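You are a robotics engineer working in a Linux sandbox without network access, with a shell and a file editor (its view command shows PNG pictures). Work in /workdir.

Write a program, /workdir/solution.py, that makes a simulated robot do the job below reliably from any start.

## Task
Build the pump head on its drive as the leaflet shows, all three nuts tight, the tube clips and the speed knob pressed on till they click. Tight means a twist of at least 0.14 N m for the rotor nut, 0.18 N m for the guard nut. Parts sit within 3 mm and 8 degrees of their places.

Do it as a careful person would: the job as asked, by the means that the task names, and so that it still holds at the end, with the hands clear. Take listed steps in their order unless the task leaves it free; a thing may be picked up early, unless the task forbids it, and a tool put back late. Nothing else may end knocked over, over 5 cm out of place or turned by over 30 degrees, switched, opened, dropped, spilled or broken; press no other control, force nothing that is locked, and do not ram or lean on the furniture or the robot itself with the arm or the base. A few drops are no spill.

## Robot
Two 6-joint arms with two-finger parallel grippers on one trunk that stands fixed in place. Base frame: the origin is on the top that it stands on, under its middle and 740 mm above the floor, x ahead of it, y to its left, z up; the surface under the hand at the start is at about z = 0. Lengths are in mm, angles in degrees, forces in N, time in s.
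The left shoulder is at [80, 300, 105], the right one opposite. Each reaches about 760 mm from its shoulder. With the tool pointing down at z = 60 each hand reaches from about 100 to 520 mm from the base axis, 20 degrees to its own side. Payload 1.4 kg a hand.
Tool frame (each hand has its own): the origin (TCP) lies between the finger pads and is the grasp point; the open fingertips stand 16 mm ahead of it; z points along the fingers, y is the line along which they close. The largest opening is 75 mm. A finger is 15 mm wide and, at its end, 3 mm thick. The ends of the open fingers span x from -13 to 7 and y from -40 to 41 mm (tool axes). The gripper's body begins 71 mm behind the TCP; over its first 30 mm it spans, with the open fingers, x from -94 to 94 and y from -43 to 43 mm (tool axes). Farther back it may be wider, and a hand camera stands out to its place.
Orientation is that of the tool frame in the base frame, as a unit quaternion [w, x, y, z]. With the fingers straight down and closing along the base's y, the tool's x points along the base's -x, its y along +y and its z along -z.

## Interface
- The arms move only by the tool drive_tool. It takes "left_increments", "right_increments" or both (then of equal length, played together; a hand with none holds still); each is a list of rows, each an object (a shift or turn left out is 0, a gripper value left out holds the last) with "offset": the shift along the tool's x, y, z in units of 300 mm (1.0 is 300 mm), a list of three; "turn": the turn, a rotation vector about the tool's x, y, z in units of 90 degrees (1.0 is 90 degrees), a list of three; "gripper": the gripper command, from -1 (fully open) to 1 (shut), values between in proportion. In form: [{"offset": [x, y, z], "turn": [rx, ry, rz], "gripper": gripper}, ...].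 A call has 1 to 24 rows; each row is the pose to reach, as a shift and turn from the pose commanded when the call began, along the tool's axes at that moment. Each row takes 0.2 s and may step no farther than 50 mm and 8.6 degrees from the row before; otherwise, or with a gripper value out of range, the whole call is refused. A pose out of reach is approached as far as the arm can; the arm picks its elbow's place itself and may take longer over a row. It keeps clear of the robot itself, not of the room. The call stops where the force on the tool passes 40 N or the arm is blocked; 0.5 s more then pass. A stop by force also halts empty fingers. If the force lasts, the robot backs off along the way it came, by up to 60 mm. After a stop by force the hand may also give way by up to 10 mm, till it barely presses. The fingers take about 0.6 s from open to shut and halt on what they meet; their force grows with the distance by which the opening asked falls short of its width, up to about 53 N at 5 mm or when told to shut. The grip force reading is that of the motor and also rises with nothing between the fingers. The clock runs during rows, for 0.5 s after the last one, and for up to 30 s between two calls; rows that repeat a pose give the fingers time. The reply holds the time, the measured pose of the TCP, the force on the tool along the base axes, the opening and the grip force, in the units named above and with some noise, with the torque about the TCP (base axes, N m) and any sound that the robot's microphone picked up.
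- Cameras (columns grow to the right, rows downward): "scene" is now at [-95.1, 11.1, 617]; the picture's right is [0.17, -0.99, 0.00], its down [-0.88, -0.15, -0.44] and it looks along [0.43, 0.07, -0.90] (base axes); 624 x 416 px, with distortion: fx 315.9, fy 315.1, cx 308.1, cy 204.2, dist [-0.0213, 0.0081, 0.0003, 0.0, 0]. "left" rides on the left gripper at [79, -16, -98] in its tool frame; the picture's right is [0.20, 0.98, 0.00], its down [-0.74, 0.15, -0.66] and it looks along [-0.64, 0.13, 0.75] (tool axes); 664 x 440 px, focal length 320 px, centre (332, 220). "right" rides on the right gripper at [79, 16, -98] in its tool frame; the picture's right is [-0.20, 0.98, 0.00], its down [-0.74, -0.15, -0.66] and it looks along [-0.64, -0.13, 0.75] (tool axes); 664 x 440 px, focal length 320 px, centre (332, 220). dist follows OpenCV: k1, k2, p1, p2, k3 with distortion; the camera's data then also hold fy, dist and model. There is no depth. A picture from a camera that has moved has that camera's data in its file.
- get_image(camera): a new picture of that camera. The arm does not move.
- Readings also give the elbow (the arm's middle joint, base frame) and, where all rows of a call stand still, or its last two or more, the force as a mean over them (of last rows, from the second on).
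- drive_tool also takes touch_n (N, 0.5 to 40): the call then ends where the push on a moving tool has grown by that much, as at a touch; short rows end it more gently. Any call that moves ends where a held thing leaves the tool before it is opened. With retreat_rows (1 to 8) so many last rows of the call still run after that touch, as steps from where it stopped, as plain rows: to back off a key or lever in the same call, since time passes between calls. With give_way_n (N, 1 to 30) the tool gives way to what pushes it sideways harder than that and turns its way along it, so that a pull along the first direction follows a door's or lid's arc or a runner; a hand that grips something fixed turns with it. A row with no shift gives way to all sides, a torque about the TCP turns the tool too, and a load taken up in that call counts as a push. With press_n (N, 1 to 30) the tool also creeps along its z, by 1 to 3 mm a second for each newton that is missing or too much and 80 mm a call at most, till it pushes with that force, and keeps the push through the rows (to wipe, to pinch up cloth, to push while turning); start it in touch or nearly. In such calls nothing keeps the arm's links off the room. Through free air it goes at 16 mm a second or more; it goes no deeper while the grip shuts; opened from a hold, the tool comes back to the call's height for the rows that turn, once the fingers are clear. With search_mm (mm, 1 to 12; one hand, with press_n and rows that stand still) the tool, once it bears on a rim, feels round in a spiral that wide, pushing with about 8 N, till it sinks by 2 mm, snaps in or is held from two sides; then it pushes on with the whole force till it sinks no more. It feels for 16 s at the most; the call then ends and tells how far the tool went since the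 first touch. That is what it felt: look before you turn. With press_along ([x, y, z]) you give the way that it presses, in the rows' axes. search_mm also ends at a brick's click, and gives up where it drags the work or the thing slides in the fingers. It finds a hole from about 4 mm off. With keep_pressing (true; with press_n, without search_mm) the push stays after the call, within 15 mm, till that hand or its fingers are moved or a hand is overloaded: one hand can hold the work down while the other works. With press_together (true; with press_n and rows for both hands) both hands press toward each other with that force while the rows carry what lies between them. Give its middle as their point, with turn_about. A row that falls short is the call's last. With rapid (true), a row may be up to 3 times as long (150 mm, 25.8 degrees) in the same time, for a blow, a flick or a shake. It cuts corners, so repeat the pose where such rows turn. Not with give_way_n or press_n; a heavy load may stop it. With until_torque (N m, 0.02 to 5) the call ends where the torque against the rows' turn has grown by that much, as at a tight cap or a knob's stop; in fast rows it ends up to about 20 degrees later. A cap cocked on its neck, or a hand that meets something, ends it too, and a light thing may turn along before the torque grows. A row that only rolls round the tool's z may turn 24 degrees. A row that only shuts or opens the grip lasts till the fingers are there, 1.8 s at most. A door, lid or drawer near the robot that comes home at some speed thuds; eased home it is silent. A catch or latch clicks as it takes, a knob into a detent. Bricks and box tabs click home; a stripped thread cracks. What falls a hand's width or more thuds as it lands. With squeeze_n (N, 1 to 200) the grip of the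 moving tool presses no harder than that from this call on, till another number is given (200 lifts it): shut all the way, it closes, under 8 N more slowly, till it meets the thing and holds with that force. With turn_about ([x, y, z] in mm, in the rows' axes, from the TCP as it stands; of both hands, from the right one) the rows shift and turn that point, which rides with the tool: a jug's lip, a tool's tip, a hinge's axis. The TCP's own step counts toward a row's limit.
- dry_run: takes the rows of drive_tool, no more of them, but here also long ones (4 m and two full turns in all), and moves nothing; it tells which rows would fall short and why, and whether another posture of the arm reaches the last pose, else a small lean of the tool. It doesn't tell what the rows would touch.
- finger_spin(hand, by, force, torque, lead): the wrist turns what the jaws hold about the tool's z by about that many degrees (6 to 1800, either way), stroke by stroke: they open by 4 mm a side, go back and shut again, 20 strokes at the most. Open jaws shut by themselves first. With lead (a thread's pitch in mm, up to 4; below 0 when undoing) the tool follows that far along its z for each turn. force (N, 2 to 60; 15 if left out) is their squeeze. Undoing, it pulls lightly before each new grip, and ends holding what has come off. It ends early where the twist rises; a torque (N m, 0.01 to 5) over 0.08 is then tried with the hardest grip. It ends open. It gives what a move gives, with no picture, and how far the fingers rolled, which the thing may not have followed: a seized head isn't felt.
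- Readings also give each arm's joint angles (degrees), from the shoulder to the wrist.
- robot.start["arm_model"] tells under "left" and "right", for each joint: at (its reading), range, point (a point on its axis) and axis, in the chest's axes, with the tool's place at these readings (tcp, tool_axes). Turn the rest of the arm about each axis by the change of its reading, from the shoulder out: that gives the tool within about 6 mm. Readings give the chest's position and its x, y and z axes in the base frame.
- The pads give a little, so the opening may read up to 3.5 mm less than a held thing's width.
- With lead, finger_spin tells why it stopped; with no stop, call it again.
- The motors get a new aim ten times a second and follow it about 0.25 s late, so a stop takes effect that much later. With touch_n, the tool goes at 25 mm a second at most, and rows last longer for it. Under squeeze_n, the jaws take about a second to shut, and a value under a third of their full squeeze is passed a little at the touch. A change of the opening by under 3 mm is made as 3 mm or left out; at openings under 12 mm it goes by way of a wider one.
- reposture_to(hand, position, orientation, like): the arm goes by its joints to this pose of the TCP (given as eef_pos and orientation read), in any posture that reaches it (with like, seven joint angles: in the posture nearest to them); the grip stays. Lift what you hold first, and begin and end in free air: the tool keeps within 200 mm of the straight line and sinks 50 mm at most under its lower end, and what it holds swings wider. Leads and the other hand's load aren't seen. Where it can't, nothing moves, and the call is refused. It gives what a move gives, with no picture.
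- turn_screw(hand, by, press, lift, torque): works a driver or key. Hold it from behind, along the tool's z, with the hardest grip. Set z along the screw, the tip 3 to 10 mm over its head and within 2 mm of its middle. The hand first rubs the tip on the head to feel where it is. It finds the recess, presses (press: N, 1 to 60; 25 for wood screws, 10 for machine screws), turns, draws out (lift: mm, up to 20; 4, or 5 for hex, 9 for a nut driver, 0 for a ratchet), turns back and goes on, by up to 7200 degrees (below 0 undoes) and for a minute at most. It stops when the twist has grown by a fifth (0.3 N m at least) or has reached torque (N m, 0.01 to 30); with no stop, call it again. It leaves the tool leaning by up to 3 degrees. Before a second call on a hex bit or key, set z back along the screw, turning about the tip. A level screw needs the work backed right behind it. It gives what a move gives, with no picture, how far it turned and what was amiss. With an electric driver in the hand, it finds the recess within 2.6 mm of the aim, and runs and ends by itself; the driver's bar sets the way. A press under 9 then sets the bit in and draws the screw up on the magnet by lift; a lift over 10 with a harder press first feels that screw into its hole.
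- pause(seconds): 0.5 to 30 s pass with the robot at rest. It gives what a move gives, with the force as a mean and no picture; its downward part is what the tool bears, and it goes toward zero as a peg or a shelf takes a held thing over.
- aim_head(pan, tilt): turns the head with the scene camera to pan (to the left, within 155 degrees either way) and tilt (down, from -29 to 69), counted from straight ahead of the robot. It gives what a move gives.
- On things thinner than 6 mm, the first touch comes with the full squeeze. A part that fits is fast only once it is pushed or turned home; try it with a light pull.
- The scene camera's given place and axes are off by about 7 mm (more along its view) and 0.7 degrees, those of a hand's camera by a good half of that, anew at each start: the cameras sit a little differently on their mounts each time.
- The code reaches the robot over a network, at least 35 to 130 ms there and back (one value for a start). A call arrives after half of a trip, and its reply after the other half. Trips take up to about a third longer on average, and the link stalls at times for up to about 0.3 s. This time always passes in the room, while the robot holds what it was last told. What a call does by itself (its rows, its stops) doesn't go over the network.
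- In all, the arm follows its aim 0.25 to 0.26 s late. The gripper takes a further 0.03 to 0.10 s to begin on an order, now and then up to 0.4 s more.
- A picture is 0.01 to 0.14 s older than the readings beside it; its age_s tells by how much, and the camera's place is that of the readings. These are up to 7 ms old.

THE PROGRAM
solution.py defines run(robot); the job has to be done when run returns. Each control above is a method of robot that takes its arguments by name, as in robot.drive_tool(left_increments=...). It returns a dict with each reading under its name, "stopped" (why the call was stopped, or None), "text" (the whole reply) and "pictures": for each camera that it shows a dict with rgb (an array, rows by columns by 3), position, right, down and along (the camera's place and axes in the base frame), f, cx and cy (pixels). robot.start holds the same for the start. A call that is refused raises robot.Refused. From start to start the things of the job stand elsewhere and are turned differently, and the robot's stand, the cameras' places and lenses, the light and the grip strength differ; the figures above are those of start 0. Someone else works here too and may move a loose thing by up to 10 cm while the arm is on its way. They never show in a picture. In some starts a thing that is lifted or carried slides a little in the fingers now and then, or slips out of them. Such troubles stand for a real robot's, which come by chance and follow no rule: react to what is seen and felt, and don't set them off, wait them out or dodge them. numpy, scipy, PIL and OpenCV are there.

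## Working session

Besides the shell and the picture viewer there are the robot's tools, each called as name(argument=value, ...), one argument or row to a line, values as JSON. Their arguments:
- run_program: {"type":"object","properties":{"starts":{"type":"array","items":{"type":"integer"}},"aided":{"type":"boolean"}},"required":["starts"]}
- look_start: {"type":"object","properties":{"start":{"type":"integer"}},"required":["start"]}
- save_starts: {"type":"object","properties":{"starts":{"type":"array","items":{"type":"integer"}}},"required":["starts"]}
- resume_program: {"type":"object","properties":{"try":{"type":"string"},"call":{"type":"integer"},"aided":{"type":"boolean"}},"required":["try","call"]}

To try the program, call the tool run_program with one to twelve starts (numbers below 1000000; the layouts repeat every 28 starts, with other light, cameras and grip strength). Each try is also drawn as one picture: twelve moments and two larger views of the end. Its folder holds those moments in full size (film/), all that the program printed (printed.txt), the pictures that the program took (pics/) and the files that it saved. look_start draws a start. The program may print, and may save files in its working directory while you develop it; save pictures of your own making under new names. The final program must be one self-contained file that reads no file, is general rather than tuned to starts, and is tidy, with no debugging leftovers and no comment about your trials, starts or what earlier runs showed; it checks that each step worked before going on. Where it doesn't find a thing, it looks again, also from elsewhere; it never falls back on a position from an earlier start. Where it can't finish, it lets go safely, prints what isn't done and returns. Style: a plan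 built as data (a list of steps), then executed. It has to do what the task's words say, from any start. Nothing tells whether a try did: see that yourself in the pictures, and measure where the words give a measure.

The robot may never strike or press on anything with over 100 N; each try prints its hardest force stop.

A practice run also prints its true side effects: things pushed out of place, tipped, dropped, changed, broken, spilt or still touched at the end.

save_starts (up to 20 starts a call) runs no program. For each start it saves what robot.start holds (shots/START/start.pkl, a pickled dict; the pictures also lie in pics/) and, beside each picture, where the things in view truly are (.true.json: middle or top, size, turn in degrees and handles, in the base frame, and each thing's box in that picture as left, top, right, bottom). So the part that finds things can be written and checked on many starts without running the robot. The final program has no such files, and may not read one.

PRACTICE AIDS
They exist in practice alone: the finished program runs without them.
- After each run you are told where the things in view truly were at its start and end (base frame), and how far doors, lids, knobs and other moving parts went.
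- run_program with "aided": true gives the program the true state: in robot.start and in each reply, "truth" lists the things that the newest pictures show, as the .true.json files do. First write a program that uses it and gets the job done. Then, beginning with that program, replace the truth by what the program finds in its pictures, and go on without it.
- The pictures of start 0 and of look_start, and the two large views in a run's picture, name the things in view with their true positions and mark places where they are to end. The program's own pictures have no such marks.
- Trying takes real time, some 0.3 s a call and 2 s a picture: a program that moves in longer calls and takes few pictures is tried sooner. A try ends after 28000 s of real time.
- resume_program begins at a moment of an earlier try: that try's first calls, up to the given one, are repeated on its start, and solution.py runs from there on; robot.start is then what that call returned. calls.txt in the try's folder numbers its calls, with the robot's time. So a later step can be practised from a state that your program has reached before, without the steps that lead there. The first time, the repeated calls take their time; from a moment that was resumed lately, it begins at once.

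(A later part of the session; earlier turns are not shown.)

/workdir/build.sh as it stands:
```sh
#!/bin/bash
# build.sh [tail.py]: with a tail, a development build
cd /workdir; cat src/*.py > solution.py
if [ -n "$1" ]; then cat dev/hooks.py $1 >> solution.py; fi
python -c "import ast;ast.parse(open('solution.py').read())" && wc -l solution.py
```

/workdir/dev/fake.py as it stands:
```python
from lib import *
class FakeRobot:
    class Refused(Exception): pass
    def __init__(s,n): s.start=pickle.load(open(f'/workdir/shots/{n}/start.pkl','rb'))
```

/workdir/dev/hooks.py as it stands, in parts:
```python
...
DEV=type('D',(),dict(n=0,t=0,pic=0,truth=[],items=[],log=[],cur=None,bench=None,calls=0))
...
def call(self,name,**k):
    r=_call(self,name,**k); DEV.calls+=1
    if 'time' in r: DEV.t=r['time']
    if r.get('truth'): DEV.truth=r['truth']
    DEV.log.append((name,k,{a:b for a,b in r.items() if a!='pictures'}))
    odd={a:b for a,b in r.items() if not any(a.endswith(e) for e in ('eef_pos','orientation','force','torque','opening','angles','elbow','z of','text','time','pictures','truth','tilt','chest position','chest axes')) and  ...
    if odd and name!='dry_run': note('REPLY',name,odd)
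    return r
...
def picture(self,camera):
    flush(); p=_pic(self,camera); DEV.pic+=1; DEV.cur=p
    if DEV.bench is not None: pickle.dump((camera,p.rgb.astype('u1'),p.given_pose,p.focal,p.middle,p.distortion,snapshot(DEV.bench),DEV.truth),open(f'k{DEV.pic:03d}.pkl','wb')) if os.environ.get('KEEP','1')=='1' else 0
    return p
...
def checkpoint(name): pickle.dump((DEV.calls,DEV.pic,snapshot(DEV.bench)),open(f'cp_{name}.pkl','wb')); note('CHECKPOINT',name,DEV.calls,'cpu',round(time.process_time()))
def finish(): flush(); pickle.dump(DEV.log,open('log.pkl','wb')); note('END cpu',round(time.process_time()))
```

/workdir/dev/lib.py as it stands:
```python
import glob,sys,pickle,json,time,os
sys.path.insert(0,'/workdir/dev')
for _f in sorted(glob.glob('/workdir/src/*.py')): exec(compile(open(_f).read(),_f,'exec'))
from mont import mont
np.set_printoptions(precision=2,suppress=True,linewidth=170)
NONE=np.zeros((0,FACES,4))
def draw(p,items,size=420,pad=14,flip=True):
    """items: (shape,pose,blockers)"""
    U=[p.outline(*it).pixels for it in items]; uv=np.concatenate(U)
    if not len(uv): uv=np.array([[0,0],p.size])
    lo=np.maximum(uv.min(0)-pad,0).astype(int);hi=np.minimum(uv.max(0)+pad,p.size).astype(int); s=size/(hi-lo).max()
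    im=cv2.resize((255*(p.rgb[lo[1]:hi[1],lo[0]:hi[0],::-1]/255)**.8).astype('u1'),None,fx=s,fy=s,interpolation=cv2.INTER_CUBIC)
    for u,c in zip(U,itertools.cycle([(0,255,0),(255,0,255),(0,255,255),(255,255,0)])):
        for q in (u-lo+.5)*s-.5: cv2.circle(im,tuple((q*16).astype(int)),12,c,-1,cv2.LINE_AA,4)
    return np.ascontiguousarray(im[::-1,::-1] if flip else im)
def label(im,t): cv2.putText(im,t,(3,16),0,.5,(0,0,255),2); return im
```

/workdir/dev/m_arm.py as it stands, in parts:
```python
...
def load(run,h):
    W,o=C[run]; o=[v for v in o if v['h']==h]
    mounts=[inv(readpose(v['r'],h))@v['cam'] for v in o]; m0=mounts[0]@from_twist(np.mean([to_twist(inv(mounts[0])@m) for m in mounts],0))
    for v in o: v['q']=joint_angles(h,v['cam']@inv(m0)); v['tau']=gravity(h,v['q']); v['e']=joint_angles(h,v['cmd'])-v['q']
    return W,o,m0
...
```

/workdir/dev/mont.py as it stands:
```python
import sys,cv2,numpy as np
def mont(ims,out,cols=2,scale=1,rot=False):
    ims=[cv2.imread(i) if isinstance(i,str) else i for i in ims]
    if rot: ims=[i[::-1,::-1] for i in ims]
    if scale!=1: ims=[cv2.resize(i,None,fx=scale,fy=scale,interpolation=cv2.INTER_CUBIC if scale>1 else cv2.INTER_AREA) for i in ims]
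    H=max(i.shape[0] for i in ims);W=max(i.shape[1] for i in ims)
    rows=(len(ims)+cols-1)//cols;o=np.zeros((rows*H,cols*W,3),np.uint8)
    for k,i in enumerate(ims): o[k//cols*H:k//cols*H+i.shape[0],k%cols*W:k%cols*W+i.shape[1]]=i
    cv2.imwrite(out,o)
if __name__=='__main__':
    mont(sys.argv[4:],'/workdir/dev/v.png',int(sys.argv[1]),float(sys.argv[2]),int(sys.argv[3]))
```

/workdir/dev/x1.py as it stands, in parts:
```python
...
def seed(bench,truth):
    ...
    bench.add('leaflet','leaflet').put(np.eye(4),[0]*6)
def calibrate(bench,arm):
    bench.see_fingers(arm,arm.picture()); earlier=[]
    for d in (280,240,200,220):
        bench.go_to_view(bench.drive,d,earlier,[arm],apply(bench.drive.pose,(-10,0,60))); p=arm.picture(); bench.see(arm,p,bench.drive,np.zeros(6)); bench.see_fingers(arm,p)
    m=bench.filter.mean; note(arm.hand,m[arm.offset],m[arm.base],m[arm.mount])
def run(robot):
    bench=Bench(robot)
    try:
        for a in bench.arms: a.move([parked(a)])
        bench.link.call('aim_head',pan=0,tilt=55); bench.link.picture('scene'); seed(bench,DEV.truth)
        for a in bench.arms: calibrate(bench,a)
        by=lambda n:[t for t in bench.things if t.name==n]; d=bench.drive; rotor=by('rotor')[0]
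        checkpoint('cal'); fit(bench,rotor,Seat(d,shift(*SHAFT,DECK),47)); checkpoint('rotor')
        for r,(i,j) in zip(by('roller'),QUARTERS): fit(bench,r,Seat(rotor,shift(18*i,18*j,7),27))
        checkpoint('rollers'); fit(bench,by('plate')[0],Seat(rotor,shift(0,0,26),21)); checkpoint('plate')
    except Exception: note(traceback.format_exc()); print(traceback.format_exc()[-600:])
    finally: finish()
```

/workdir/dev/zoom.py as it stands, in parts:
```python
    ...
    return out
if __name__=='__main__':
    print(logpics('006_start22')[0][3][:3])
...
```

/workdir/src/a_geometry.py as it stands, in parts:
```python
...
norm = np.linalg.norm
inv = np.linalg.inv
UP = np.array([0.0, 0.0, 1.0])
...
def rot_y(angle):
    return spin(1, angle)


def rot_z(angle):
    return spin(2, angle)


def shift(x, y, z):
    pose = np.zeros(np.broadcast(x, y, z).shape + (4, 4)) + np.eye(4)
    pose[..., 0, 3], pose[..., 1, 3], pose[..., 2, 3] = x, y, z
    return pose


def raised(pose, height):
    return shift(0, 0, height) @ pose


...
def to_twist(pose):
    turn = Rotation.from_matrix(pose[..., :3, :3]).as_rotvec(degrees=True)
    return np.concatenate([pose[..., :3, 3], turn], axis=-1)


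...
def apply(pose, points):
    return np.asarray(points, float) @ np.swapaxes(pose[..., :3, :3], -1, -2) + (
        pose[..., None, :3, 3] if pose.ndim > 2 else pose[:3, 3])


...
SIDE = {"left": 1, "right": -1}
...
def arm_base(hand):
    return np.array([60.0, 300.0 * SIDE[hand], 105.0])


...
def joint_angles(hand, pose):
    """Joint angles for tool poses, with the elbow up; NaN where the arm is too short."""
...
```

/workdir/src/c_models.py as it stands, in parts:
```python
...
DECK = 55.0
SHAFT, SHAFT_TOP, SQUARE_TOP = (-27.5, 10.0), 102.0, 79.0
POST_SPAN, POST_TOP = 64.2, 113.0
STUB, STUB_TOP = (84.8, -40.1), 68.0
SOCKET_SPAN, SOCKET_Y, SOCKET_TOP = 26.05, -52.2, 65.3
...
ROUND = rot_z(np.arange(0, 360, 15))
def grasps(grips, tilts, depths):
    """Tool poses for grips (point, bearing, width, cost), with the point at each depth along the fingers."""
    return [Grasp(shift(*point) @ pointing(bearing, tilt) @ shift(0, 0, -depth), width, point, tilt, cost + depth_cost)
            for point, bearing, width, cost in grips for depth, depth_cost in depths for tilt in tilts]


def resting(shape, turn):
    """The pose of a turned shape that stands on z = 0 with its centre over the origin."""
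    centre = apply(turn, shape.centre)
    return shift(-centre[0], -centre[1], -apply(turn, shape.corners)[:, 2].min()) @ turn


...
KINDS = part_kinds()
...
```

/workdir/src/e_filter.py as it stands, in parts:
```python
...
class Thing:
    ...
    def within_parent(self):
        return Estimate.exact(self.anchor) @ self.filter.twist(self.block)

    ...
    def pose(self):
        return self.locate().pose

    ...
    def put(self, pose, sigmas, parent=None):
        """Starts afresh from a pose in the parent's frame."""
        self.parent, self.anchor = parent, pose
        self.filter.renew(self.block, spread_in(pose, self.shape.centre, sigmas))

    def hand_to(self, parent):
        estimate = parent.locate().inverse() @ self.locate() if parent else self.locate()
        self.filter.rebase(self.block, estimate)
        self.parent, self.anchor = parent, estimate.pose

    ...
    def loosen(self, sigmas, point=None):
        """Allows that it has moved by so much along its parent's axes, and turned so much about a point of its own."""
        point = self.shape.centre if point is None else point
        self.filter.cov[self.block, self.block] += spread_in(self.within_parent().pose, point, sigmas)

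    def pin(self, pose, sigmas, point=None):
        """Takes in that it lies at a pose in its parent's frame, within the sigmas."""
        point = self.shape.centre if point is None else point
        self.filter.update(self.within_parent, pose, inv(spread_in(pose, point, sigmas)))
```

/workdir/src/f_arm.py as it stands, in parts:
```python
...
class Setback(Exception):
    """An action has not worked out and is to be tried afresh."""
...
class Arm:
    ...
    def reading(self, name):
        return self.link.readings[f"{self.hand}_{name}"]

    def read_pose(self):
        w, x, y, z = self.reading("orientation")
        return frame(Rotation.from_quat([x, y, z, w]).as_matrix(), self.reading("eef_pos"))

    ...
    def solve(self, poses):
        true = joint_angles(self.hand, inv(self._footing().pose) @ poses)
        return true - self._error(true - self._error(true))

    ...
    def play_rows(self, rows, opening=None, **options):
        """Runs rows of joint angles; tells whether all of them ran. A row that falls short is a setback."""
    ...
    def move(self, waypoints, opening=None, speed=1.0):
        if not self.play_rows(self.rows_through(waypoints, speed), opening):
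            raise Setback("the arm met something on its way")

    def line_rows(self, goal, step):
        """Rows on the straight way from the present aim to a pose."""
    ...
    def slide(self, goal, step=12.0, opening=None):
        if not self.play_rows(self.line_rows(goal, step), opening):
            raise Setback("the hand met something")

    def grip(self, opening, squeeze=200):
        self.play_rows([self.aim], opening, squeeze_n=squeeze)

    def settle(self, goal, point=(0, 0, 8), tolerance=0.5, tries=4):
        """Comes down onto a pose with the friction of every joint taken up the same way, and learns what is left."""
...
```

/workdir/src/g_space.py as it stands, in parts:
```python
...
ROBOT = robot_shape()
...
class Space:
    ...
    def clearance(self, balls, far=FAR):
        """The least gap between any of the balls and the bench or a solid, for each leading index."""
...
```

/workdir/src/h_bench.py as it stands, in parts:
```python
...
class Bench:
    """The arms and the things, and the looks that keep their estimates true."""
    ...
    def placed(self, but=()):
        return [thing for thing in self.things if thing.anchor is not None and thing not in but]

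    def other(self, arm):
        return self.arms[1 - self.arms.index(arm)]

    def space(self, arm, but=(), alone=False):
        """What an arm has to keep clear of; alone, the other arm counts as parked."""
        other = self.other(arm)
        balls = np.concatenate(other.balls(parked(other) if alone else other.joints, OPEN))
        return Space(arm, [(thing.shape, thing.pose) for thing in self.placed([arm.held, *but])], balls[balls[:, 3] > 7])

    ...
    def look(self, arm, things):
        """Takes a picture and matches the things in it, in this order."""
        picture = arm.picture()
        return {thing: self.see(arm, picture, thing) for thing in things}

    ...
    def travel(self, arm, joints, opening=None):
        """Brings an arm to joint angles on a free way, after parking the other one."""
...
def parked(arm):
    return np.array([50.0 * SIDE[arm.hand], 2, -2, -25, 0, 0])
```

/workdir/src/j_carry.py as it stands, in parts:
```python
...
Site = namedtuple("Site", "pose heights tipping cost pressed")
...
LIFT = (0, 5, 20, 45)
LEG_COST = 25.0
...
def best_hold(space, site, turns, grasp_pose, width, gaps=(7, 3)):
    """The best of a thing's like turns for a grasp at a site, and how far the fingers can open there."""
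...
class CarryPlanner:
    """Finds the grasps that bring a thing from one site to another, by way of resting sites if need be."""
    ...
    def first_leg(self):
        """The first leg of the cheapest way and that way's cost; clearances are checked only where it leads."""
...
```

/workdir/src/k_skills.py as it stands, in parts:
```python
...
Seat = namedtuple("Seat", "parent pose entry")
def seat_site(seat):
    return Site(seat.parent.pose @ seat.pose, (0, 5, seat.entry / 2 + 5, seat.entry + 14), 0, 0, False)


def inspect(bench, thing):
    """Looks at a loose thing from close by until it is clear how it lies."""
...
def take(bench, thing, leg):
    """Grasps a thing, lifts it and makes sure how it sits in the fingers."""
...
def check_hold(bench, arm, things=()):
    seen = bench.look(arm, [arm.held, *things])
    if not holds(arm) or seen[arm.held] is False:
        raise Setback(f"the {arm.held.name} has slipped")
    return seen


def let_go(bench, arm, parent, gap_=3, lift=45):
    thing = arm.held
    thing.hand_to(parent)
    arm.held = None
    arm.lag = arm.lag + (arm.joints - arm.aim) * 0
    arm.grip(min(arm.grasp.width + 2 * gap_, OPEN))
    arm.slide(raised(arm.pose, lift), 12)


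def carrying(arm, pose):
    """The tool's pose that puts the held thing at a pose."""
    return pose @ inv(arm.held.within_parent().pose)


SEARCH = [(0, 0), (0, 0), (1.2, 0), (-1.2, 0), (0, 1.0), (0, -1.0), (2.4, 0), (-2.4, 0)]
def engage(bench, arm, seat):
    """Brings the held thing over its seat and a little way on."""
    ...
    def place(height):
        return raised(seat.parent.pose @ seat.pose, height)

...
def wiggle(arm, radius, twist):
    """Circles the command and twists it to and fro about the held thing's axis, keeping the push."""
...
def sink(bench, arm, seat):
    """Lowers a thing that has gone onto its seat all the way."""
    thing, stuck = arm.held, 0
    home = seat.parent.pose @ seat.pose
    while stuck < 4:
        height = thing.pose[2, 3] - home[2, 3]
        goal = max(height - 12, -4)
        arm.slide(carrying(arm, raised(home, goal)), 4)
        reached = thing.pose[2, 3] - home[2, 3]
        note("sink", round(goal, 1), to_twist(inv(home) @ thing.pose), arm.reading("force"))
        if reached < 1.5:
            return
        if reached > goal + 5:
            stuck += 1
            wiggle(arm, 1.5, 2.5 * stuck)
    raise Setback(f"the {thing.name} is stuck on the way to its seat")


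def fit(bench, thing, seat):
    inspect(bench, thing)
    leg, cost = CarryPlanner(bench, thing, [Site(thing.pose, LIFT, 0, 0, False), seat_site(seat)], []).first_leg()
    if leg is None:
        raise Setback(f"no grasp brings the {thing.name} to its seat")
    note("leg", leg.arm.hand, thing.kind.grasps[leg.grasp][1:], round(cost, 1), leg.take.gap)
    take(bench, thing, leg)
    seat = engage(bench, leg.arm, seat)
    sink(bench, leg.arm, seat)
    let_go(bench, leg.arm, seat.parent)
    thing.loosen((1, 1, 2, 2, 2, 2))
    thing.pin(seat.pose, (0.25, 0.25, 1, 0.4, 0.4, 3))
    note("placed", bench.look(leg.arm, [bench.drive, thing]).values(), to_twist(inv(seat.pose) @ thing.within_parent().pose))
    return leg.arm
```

```bash
cd /workdir; cat runs/010_start4/notes.txt | cut -c1-200
```

```text
[8 t11 p3]    see drive True 0.78 0.99 [-0.1  2.6  0.9  4.4  1.3 -2.7]
[11 t14 p4]    see drive True 0.84 0.88 [ 6.4 -0.3  3.6  0.6 -1.1  0.3]
[14 t16 p5]    see drive True 0.76 0.86 [ 0.7 -0.6  1.3  0.2 -0.5  0.2]
[17 t20 p6]    see drive True 0.78 0.75 [-1.1  1.1 -0.7  0.1 -0.1  0.1]
[17 t20 p6] left [ 1.27 -0.1   0.12  3.6  -2.5   1.82] [12.96 -0.14 -2.18  0.64 -0.42  0.01] [-2.94 -1.32  4.64 -0.37  0.04  0.24]
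[23 t28 p8]    see drive True 0.83 0.96 [-10.6   2.9   5.5   2.5   1.1  -0.6]
[26 t31 p9]    see drive True 0.79 0.91 [-1.1 -2.   3.5  0.2  0.6 -0.3]
[29 t33 p10]    see drive True 0.8 0.93 [ 0.1 -0.9 -0.6 -0.2  0.  -0.1]
[32 t36 p11]    see drive True 0.85 0.91 [ 0.8  2.1 -0.4 -0.1  0.1 -0.2]
[32 t36 p11] right [-0.89 -0.03  0.02  3.31  1.28  0.99] [10.26  0.86 -1.54 -0.34 -0.47 -0.01] [-4.44 -0.02  3.49 -0.07  0.16 -0.31]
[32 t36 p11] CHECKPOINT cal 32 cpu 4
[37 t43 p12]    identify rotor 0.6170032262089897 [339.2 298.7  17.2] tilt 1.0
[37 t43 p12] leg left (50, (0, 0, 4.5), 10, 1) 33.1 7
[40 t46 p13]    see rotor True 0.63 1.0 [ 0.2 -0.1 -0.7  0.3 -0.6 -0.1]
[44 t50 p14]    see rotor True 0.6 1.0 [-0.3 -0.1 -0.4  0.  -0.1  0. ]
[49 t57 p15]    see rotor True 0.6 0.93 [-0.   0.3  0.6  0.5 -0.7  0.2]
[52 t60 p16]    see rotor True 0.69 0.93 [-0.   0.   0.1 -0.1 -0.  -0.1]
[52 t60 p16]    see drive True 0.87 0.53 [ 0.7 -0.3 -0.2  0.   0.1 -0. ]
[57 t68 p17]    see rotor True 0.69 0.93 [-0.  0.  0. -0.  0. -0.]
[57 t68 p17]    see drive True 0.85 0.52 [ 0.3 -0.6  0.3 -0.  -0.  -0. ]
[57 t68 p17] miss [ 1.04  1.09 -0.67  0.19 -0.2  -0.06]
[59 t70 p18]    see rotor True 0.69 0.93 [-0.  0.  0. -0.  0. -0.]
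[59 t70 p18]    see drive True 0.85 0.53 [-0.  -0.2  0.2  0.  -0.   0. ]
[59 t70 p18] miss [-0.06 -0.22  0.25 -0.09  0.1  -0.02]
[60 t72 p18] down [-1.02 -0.87 -7.77 -0.06  0.08 -0.18] [0.8, 0.5, -0.7]
[61 t73 p18] sink 27.2 [-0.94 -0.8  26.89 -0.06 -0.04 -0.2 ] [1.2, -1.4, 0.1]
[62 t75 p18] sink 14.9 [-0.5  -0.76 16.73 -0.07 -0.26 -0.22] [-0.7, 0.3, -0.5]
[63 t76 p18] sink 4.7 [-0.86 -0.74  7.11 -0.19 -0.36 -0.23] [-0.2, 0.2, -0.5]
[64 t77 p18] sink -4 [-0.79 -0.64  0.59 -0.19 -0.47 -0.24] [0.6, 1.0, -0.4]
[67 t80 p19]    see drive True 0.82 0.58 [ 0.1 -0.5  0.  -0.  -0.  -0. ]
[67 t80 p19]    see rotor True 0.77 0.92 [ 0.5 -0.1 -1.1 -0.3 -0.3 -0.1]
[67 t80 p19] placed dict_values([True, True]) [ 0.23 -0.17 -0.62 -0.24 -0.29 -0.19]
[67 t80 p19] CHECKPOINT rotor 67 cpu 6
[70 t83 p20]    identify roller 0.7827311331433385 [166.8   6.2   8.8] tilt 1.0
[70 t83 p20] leg left (22, (0, 0, 10), 10, 2) 28.3 7
[73 t86 p21]    see roller True 0.8 1.0 [-0.5  0.4  0.9 -0.  -0.4  0. ]
[77 t91 p22]    see roller True 0.68 1.0 [-0.4 -0.4  0.1 -0.1 -0.1 -0. ]
[81 t95 p23]    see roller True 0.65 0.59 [ 1.2  0.1  1.8  0.  -0.8 -0. ]
[84 t100 p24]    see roller True 0.56 0.59 [-0.   0.1  0.1  0.  -0.1 -0. ]
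[84 t100 p24]    see drive True 0.81 0.62 [-1.3  0.7 -0.3 -0.1  0.1  0.2]
[84 t100 p24]    see rotor True 0.73 0.42 [-0.1  0.3  0.1 -0.   0.   0. ]
[89 t108 p25]    see roller True 0.54 0.57 [ 0.  0. -0.  0. -0. -0.]
[89 t108 p25]    see drive True 0.84 0.6 [ 1.5 -0.8  0.4 -0.1 -0.1 -0.2]
[89 t108 p25]    see rotor True 0.73 0.42 [-0.   0.1 -0.1  0.  -0.  -0. ]
[89 t108 p25] miss [ 1.77  0.46 -0.68  0.19  0.23  0.27]
[94 t116 p26]    see roller True 0.54 0.57 [ 0.  0. -0.  0. -0. -0.]
[94 t116 p26]    see drive True 0.85 0.6 [ 0.5 -0.5  0.3 -0.1 -0.  -0. ]
[94 t116 p26]    see rotor True 0.72 0.42 [-0.   0.1  0.   0.  -0.  -0. ]
[94 t116 p26] miss [ 0.89 -0.47 -0.03 -0.17 -0.19  0.21]
[96 t118 p27]    see roller True 0.55 0.57 [-0.  0. -0.  0. -0. -0.]
[96 t118 p27]    see drive True 0.85 0.61 [ 0.2 -0.2  0.3 -0.   0.  -0. ]
[96 t118 p27]    see rotor True 0.74 0.42 [-0.   0.1  0.   0.   0.   0. ]
[96 t118 p27] miss [ 0.55 -0.09 -0.34  0.22  0.1   0.14]
[97 t120 p27] down [-0.81  0.05 -7.15  0.02  0.16 -0.54] [0.6, -0.3, 0.0]
[98 t121 p27] sink 7.8 [-0.99 -0.28  9.44 -0.08  0.22 -0.66] [0.1, 0.2, 0.8]
[99 t122 p27] sink -2.6 [-1.48 -0.41  1.51 -0.22  0.17 -0.8 ] [0.8, 0.5, 3.9]
[100 t123 p27] sink -4 [-0.33 -0.15  1.59 -0.39  0.12 -0.56] [1.7, -0.6, 3.7]
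[102 t127 p27] sink -4 [-0.97 -0.18  1.26 -0.73 -0.11 -0.51] [0.0, 1.1, 0.7]
[105 t129 p28]    see drive True 0.8 0.65 [ 0.2 -0.2  0.3 -0.  -0.  -0. ]
[105 t129 p28]    see roller True 0.79 0.92 [-0.2 -0.4  1.3  0.3  0.   0. ]
[105 t129 p28] placed dict_values([True, True]) [-0.07 -0.15  1.22  0.19  0.01 -0.32]
[111 t140 p29]    identify roller 0.7695944923736089 [440.9 -77.    8.6] tilt 0.0
[111 t140 p29] leg left (22, (0, 0, 10), 20, 2) 29.5 7
[117 t153 p30]    see roller True 0.69 1.0 [0.3 2.4 0.1 0.1 0.2 0.1]
[120 t156 p31]    see roller True 0.65 0.45 [ 0.5 -1.1  0.3 -0.2 -0.1 -0.1]
[125 t162 p32]    see roller True 0.62 0.68 [-2.5  0.1 -1.6  0.1  0.4 -0. ]
[128 t167 p33]    see roller True 0.52 0.68 [ 0.3  0.  -0.2  0.  -0.1 -0. ]
[128 t167 p33]    see drive True 0.8 0.75 [-1.4  0.1 -0.2 -0.1  0.   0.1]
[128 t167 p33]    see rotor True 0.77 0.53 [ 0.7 -1.3 -0.3  0.1  0.   0.9]
[133 t174 p34]    see roller True 0.63 0.68 [ 0.1 -0.  -0.1  0.  -0.1  0. ]
[133 t174 p34]    see drive True 0.81 0.78 [ 0.8 -1.1  0.2 -0.1 -0.1 -0.3]
[133 t174 p34]    see rotor True 0.78 0.43 [ 0.  -0.3 -0.1  0.2 -0.1 -0. ]
[133 t174 p34] miss [-0.49  2.54 -0.53  0.34 -0.01  0.02]
[138 t182 p35]    see roller True 0.61 0.69 [-0.  -0.1 -0.1 -0.1 -0.   0. ]
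[138 t182 p35]    see drive True 0.8 0.76 [-0.2 -0.3  0.6  0.  -0.  -0.1]
[138 t182 p35]    see rotor True 0.78 0.44 [ 0.   0.   0.   0.1 -0.1  0. ]
[138 t182 p35] miss [-0.17  0.56  0.68  0.14  0.06 -0.03]
[139 t184 p35] down [-1.39 -0.81 -3.39  0.07 -0.22 -0.24] [0.6, -1.0, 0.3]
[140 t187 p35] wiggled [-1.43 -1.24 -7.04  0.03 -0.11 -0.36] [-0.7, 0.6, 0.2]
[141 t188 p35] sink 7.9 [-1.42 -0.62 11.27  0.08 -0.21 -0.37] [-1.3, 0.1, -0.6]
[142 t189 p35] sink -0.7 [-1.3  -0.76  3.2   0.08 -0.21 -0.39] [0.0, 0.3, 0.3]
[143 t190 p35] sink -4 [-0.91 -1.01  1.7   0.09 -0.23 -0.45] [-0.6, 0.8, 3.0]
[145 t194 p35] sink -4 [-0.8  -1.24  1.53  0.02 -0.72  0.05] [-0.4, 0.5, 2.0]
[147 t198 p35] sink -4 [-0.73 -1.11  1.49  0.16 -0.77  0.16] [-0.5, 0.9, 0.8]
[150 t200 p36]    see drive True 0.8 0.77 [-0.4 -0.1  0.1 -0.1  0.  -0. ]
[150 t200 p36]    see roller True 0.63 0.87 [-0.1 -0.4  0.7 -0.1  0.3  0. ]
[150 t200 p36] placed dict_values([True, True]) [-0.04 -0.24  0.8  -0.09  0.12  0.1 ]
[153 t204 p37]    identify roller 0.813739594481193 [276.2 -71.6   8.7] tilt 1.0
[153 t204 p37] leg left (22, (0, 0, 10), 10, 2) 28.1 7
[156 t210 p38]    see roller True 0.79 1.0 [ 0.3 -0.7  0.7 -0.  -0.5 -0. ]
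[160 t215 p39]    see roller True 0.69 1.0 [-1.1 -1.2 -0.4  0.1 -0.1 -0.1]
[166 t222 p40]    see roller True 0.62 0.53 [ 0.8 -0.   4.2  0.2 -2.4 -0. ]
[169 t226 p41]    see roller True 0.6 0.53 [ 0.3  0.  -0.3 -0.1  0.3 -0. ]
[169 t226 p41]    see drive True 0.8 0.52 [-1.1  0.7 -0.7  0.  -0.   0.2]
[169 t226 p41]    see rotor True 0.74 0.61 [-0.2  0.7 -0.2  0.3  0.6  1.3]
[174 t234 p42]    see roller True 0.58 0.53 [ 0.1  0.  -0.1 -0.1  0.1 -0. ]
[174 t234 p42]    see drive True 0.79 0.55 [ 1.1 -1.   0.4  0.1 -0.1 -0.2]
[174 t234 p42]    see rotor True 0.74 0.56 [-0.2 -0.2  0.2 -0.  -0.1 -0.1]
[174 t234 p42] miss [-1.27  2.35  0.28  0.06  0.16  0.46]
[176 t236 p43]    see roller True 0.56 0.53 [ 0.   0.  -0.  -0.1  0.1 -0. ]
[176 t236 p43]    see drive True 0.79 0.55 [ 0.4  0.   0.2  0.1 -0.  -0.1]
[176 t236 p43]    see rotor True 0.75 0.55 [ 0.  -0.2  0.1 -0.   0.   0. ]
[176 t236 p43] miss [-0.55  0.73 -0.64  0.07  0.11  0.01]
[178 t238 p44]    see roller True 0.56 0.53 [ 0.  0. -0. -0.  0. -0.]
[178 t238 p44]    see drive True 0.8 0.54 [-0.1 -0.1 -0.1  0.1  0.  -0. ]
[178 t238 p44]    see rotor True 0.73 0.55 [-0.   0.   0.1  0.  -0.  -0. ]
[178 t238 p44] miss [ 0.08  0.23  0.36  0.02 -0.03 -0.24]
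[179 t241 p44] down [-0.88 -0.91 -6.55 -0.17  0.22 -0.19] [1.5, -0.2, 1.3]
[180 t242 p44] sink 8.5 [-0.87 -1.08  8.21 -0.22  0.31 -0.2 ] [0.7, -0.6, 1.1]
[181 t243 p44] sink -3.8 [-1.   -0.55  2.05 -0.17 -0.07 -0.28] [0.9, -1.1, 4.9]
[183 t247 p44] sink -4 [-1.   -0.58  1.89  0.03 -0.21 -0.02] [-0.9, 1.1, 1.6]
[185 t251 p44] sink -4 [-0.74 -0.96  1.77  0.08 -0.31  0.23] [-1.2, 1.2, 1.8]
[187 t255 p44] sink -4 [-0.77 -0.81  1.87  0.18 -0.24  0.28] [0.1, 0.9, 2.1]
[188 t258 p44] Traceback (most recent call last):
  File "solution.py", line 1664, in run
    for r,(i,j) in zip(by('roller'),QUARTERS): fit(bench,r,Seat(rotor,shift(18*i,18*j,7),27))
                                               ~~~^^^^^^^^^^^^^^^^^^^^^^^^^^^^^^^^^^^^^^^^^^^
  File "solution.py", line 1570, in fit
    sink(bench, leg.arm, seat)
    ~~~~^^^^^^^^^^^^^^^^^^^^^^
  File "solution.py", line 1559, in sink
    raise Setback(f"the {thing.name} is stuck on the way to its seat")
<run_path>.Setback: the roller is stuck on the way to its seat

[188 t258 p44] END cpu 18
```

View /workdir/runs/010_start4/film.png

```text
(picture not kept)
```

```bash
cd /workdir; python - <<'E'
import re
s=open('src/k_skills.py').read()
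s=s.replace("    arm.lag = arm.lag + (arm.joints - arm.aim) * 0\n","")
i=s.index("def fit(bench")
s=s[:i]+'''def resting_sites(bench, thing):
    """Free places on the bench where a thing may be put down to be grasped afresh, in each way that it can rest."""
    spots = np.array(list(itertools.product(np.arange(130, 420, 15), np.arange(-320, 480, 15), [45], [0])), float)
    room = bench.space(bench.arms[0], [thing], alone=True).clearance(spots[:, None] * (1, 1, 0, 0) + (0, 0, 200, 0), 0)
    bodies = [apply(other.pose, hull)[:, :2] for other in bench.placed([thing]) for hull in other.shape.hulls]
    outlines = [cv2.convexHull(body.astype(np.float32)) for body in bodies + [hull[:, :2] for hull in ROBOT.hulls[:1] + ROBOT.hulls[4:]]]
    room = np.array([min(-cv2.pointPolygonTest(outline, tuple(spot[:2]), True) for outline in outlines) for spot in spots])
    room -= thing.shape.radius
    reaches = np.array([norm(spots[:, :2] - arm_base(hand)[:2], axis=1) for hand in SIDE])
    both = np.maximum(reaches.max(axis=0) - 420, 0) / 12
    sites = []
    for costs in (np.abs(reaches[0] - 260) / 15, np.abs(reaches[1] + 0 - 260) / 15, both, both):
        costs = np.where(room > 12, costs + np.maximum(60 - room, 0) / 6, np.inf)
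        if np.isfinite(costs.min()):
            spot = spots[costs.argmin()]
            room = np.where(norm(spots - spot, axis=1) < 50, 0, room)
            sites += [Site(shift(*spot[:2], 0) @ rot_z(yaw) @ resting(thing.shape, rest.turn), LIFT, rest.tipping, rest.cost, False)
                      for rest in thing.kind.rests if rest.cost is not None for yaw in np.arange(0, max(rest.period, 1), 30)]
    return sites


def set_down(bench, leg):
    """Puts the held thing on a resting site, leaning if the hand can't tilt far enough."""
    arm, thing = leg.arm, leg.arm.held
    rest = leg.site.pose @ leg.put.turn
    goal = carrying(arm, rest)
    pivot = apply(inv(goal), apply(rest, arm.grasp.point))
    goal = goal @ shift(*pivot) @ rot_y(-leg.put.lean) @ shift(*-pivot)
    goal = raised(goal, -apply(goal @ thing.within_parent().pose, thing.shape.corners)[:, 2].min())
    bench.travel(arm, arm.solve(raised(goal, LIFT[-1])))
    arm.slide(raised(goal, 16), 15)
    arm.settle(raised(goal, 8), tolerance=1.2, tries=2)
    arm.slide(raised(goal, -0.5), 3)
    note("set down", leg.put.lean, to_twist(inv(goal) @ arm.pose), arm.reading("force"))
    let_go(bench, arm, None, leg.put.gap)
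    thing.put(rest, (4, 4, 1, 3, 3, 5))
    thing.seen_from = thing.centre + 500 * UP


def fetch(bench, thing, seat):
    """Gets a thing into a hand with a grasp that reaches its seat."""
    for _ in range(5):
        inspect(bench, thing)
        start, end = Site(thing.pose, LIFT, 0, 0, False), seat_site(seat)
        leg, cost = CarryPlanner(bench, thing, [start, end], []).first_leg()
        if cost > 2 * LEG_COST + 8:
            leg, cost = CarryPlanner(bench, thing, [start, *resting_sites(bench, thing), end], []).first_leg()
        if leg is None:
            break
        note("leg", leg.arm.hand, thing.kind.grasps[leg.grasp][1:], round(cost, 1), leg.take.gap, leg.put.lean, leg.site.pose[:3, 3])
        take(bench, thing, leg)
        if leg.site is end:
            return leg.arm
        set_down(bench, leg)
    raise Setback(f"no grasp brings the {thing.name} to its seat")


def fit(bench, thing, seat):
    arm = fetch(bench, thing, seat)
    seat = engage(bench, arm, seat)
    sink(bench, arm, seat)
    let_go(bench, arm, seat.parent)
    thing.loosen((1, 1, 2, 2, 2, 2))
    thing.pin(seat.pose, (0.25, 0.25, 1, 0.4, 0.4, 3))
    note("placed", bench.look(arm, [bench.drive, thing]).values(), to_twist(inv(seat.pose) @ thing.within_parent().pose))
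    return arm
'''
s=s.replace("    room = bench.space(bench.arms[0], [thing], alone=True).clearance(spots[:, None] * (1, 1, 0, 0) + (0, 0, 200, 0), 0)\n","")
s=s.replace("if reached < 1.5:","if reached < 2.2:")
open('src/k_skills.py','w').write(s)
E
cat > dev/t_plan.py <<'E'
from fake import *
def note(*a): print(*a)
import lib; lib.note=note
exec(open('/workdir/dev/x1.py').read().split('def calibrate')[0])
import json
def truth(n):
    T={}
    for f in glob.glob(f'/workdir/shots/{n}/pics/*.true.json'):
        d=json.load(open(f)); d=d if isinstance(d,list) else d.get('things',d)
        for t in d: T[(t['name'],tuple(t['centre']))]=t
    return list(T.values())
if __name__=='__main__':
  for n in map(int,sys.argv[1:]):
    b=Bench(FakeRobot(n)); seed(b,truth(n))
    for a in b.arms: a.joints=parked(a)
    for th in b.things:
        if 'clip' not in th.name: continue
        t0=time.time()
        seat=Seat(b.drive,shift(SHAFT[0]+(-1 if 'blue' in th.name else 1)*SOCKET_SPAN,SOCKET_Y,56.3),9)
        S=[Site(th.pose,LIFT,0,0,False),*resting_sites(b,th),seat_site(seat)]; t1=time.time()
        P=CarryPlanner(b,th,S,[]); t2=time.time(); leg,c=P.first_leg()
        print(n,th.name,th.centre,len(S),c,leg and (leg.arm.hand,th.kind.grasps[leg.grasp][1:],leg.put.lean,S.index(leg.site) if 0 else leg.site.pose[:3,3]),len(P.holds),round(t1-t0,1),round(t2-t1,1),round(time.time()-t2,1))
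E
cd dev; head -c 600 ../shots/1/pics/*scene.true.json; ls ../shots/1/pics; python t_plan.py 1 4 15 0
```

```text
{"time_s": 0.0, "things": [{"name": "pump drive", "centre": [405.0, 67.0, 57.0], "size": [225.0, 140.0, 113.0], "yaw": -90.0, "tilt": 0, "foot_top_z": [0.0, 113.0], "box": [214, 105, 300, 163]}, {"name": "pump rotor", "centre": [347.0, 257.0, 17.0], "size": [50.0, 50.0, 34.0], "yaw": -100.0, "tilt": 0, "foot_top_z": [0.0, 34.0], "box": [179, 151, 203, 172]}, {"name": "rotor plate", "centre": [298.0, 383.0, 4.0], "size": [50.0, 50.0, 8.0], "yaw": -97.0, "tilt": 0, "foot_top_z": [0.0, 8.0], "box": [131, 175, 156, 193]}, {"name": "tube track", "centre": [486.0, 383.0, 19.0], "size": [146.0, 83.0,000_left.json
000_left.png
000_left.true.json
000_right.json
000_right.png
000_right.true.json
000_scene.json
000_scene.png
000_scene.true.json
1 blue clip [456. -84.   8.] 122 74.04518793641329 ('right', (20, (0, 0, 20), 120, 6), np.int64(0), array([ 272.5 , -152.99,    7.8 ])) 105 0.1 1.1 1.6
1 red clip [ 206. -296.    8.] 122 42.26471670190545 ('right', (20, (0, 0, 20), 70, 6), np.int64(0), array([352.8 ,  68.45,  56.3 ])) 8 0.1 1.6 0.3
4 blue clip [ 169. -240.    8.] 122 40.23321880069364 ('right', (20, (0, 0, 20), 70, 2), np.int64(0), array([324.07, 126.74,  56.3 ])) 6 0.2 1.8 0.2
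4 red clip [ 482. -289.    8.] 122 71.20017489562474 ('right', (20, (0, 0, 20), -80, 2), np.int64(0), array([ 117.01, -102.5 ,    7.8 ])) 143 0.2 1.9 3.2
15 blue clip [ 539. -185.    8.] 122 inf None 21 0.2 1.4 0.4
15 red clip [106. -20.   8.] 122 40.36240075708742 ('right', (20, (0, 0, 20), 60, 6), np.int64(0), array([322.04,  92.38,  56.3 ])) 16 0.1 1.1 0.3
0 blue clip [ 216. -213.    8.] 122 inf None 278 0.1 1.7 4.9
0 red clip [224. -76.   8.] 122 inf None 330 0.2 1.6 5.4
```

```bash
cd /workdir; python - <<'E'
s=open('dev/x1.py').read()
open('dev/base.py','w').write(s[:s.index('def run(')]+'''START=int(os.getcwd().split('start')[-1]) if 'start' in os.getcwd() else -1
def begin(bench):
    for a in bench.arms: a.move([parked(a)])
    bench.link.call('aim_head',pan=0,tilt=55); bench.link.picture('scene'); seed(bench,DEV.truth)
    for a in bench.arms: calibrate(bench,a)
    checkpoint('cal')
def state(tag,arm,home):
    note(tag,to_twist(inv(home)@(arm.held.pose if arm.held else arm.pose)),'F',arm.reading('force'),'M',arm.reading('wrist_torque'),'dq',arm.aim-arm.joints,'o',arm.opening)
def run(robot):
    bench=Bench(robot)
    try: main(bench,lambda n:[t for t in bench.things if t.name==n],bench.drive)
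    except Exception: note(traceback.format_exc()); print(traceback.format_exc()[-300:])
    finally: checkpoint('end'); finish()
''')
E
sed -i 's#cat dev/hooks.py \$1#cat dev/hooks.py dev/base.py $1#' build.sh
sed -i "s#open('/workdir/dev/x1.py')#open('/workdir/dev/base.py')#" dev/t_plan.py
cat > dev/x2.py <<'E'
def hover(bench,arm,seat):
    global SEARCH
    keep=SEARCH; SEARCH=[(0,0)]
    thing=arm.held
    hold=best_hold(bench.space(arm,alone=True),seat_site(seat),thing.kind.turns,inv(thing.within_parent().pose),arm.grasp.width,(3,))
    seat=seat._replace(pose=seat.pose@hold.turn); place=lambda h: raised(seat.parent.pose@seat.pose,h)
    bench.travel(arm,arm.solve(carrying(arm,place(seat.entry+14)))); check_hold(bench,arm,[bench.drive])
    for _ in range(4):
        arm.settle(carrying(arm,place(seat.entry+4)),thing.within_parent().pose[:3,3],.45); check_hold(bench,arm,[bench.drive])
        miss=to_twist(inv(place(seat.entry+4))@thing.pose); note('miss',miss)
        if norm(miss[:2])<.6 and norm(miss[3:])<1.2: break
    home=place(0); checkpoint('hover')
    for h in (0,-4,-8,-12):
        arm.slide(carrying(arm,place(seat.entry+h)),2); state(f'cmd {seat.entry+h}',arm,home)
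        if thing.pose[2,3]-home[2,3]>seat.entry+h+4.5:
            wiggle(arm,2,0); state('wiggled',arm,home)
            if thing.pose[2,3]-home[2,3]>seat.entry+h+4.5: break
    bench.look(arm,[thing,bench.drive]); state('looked',arm,home); checkpoint('down')
    return home
def tname(n): return [(t['centre'],t['yaw']) for t in DEV.truth if t['name']==n]
def main(bench,by,d):
    begin(bench)
    if START==4:
        rotor=by('rotor')[0]; fit(bench,rotor,Seat(d,shift(*SHAFT,DECK),47)); fit(bench,by('plate')[0],Seat(rotor,shift(0,0,26),21)); checkpoint('plate')
        nut=by('brass nut')[0]; KINDS['brass nut'].grasps[:]=[g for g in KINDS['brass nut'].grasps]
        seat=Seat(d,shift(*SHAFT,89),13); arm=fetch(bench,nut,seat); home=hover(bench,arm,seat)
        let_go(bench,arm,d); bench.look(arm,[d,nut]); note(tname('rotor nut'),to_twist(inv(home)@nut.pose))
        g=[g for g in nut.kind.grasps if g.tilt==0][0]
        h=best_hold(bench.space(arm,[nut],alone=True),Site(nut.pose,(0,5,20),0,0,0),ROUND,g.pose,g.width); goal=nut.pose@h.turn@g.pose
        bench.travel(arm,arm.solve(raised(goal,25)),40); arm.settle(raised(goal,20)); arm.slide(goal,5); checkpoint('spin')
        for k in range(5):
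            r=bench.link.call('finger_spin',hand=arm.hand,by=360,force=15,torque=.17,lead=1.5); note(r['text'][:1500]); arm.picture(); note(tname('rotor nut'),tname('pump rotor')); state('spun',arm,home)
    if START==32:
        fit(bench,by('track')[0],Seat(d,shift(*SHAFT,DECK),58)); checkpoint('track'); fit(bench,by('guard')[0],Seat(d,shift(*SHAFT,92),21)); checkpoint('guard')
        nut=by('black nut')[0]; seat=Seat(d,shift(SHAFT[0]-POST_SPAN,SHAFT[1],100),13); arm=fetch(bench,nut,seat); home=hover(bench,arm,seat)
        piv=shift(*home[:3,3]); T=raised(arm.pose,-2); arm.held=None; nut.hand_to(d)
        for k in range(10):
            a0=30 if k else 0
            arm.play_rows(arm.solve(piv@rot_z(np.arange(a0-6,-46,-6.))@inv(piv)@T),until_torque=.3); state('turned',arm,home)
            arm.grip(34); arm.play_rows(arm.solve(piv@rot_z(np.arange(-36,31,6.))@inv(piv)@T)); arm.picture(); note(tname('guard nut')); arm.grip(0,20); state('gripped',arm,home)
    if START in (1,29):
        knob=by('knob')[0]; seat=Seat(d,shift(*STUB,DECK),13); arm=fetch(bench,knob,seat); home=hover(bench,arm,seat)
        if START==1:
            for h in range(-4,-41,-4): arm.play_rows(arm.line_rows(carrying(arm,raised(home,h)),2),); state(f'cmd {h}',arm,home)
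        else:
            for n in (5,10,15,20,25,30):
                r=bench.link.call('drive_tool',**{arm.hand+'_increments':[{}]*10},press_n=n,press_along=(arm.command[:3,:3].T@-UP).tolist()); note(r['text'][:1200]); arm.joints=joint_angles(arm.hand,arm.read_pose()); state(f'press {n}',arm,home)
        bench.look(arm,[knob,d]); note(tname('speed knob'))
    if START in (60,57):
        c='blue' if START==60 else 'red'; seat=lambda c: Seat(d,shift(SHAFT[0]+(-1 if c=='blue' else 1)*SOCKET_SPAN,SOCKET_Y,56.3),9)
        clip=by(c+' clip')[0]; arm=fetch(bench,clip,seat(c)); home=hover(bench,arm,seat(c)); note(tname(c+' tube clip'))
        if START==60:
            for h in range(-4,-33,-4): arm.play_rows(arm.line_rows(carrying(arm,raised(home,h)),2),); state(f'cmd {h}',arm,home)
            bench.look(arm,[clip,d]); arm.slide(arm.pose,4)
        let_go(bench,arm,d); bench.look(arm,[d,clip]); note(tname(c+' tube clip'),to_twist(inv(home)@clip.pose)); checkpoint('clip')
        c='red' if START==60 else 'blue'; clip=by(c+' clip')[0]; arm=fetch(bench,clip,seat(c)); home=hover(bench,arm,seat(c))
E
./build.sh dev/x2.py
```

```text
1774 solution.py
```

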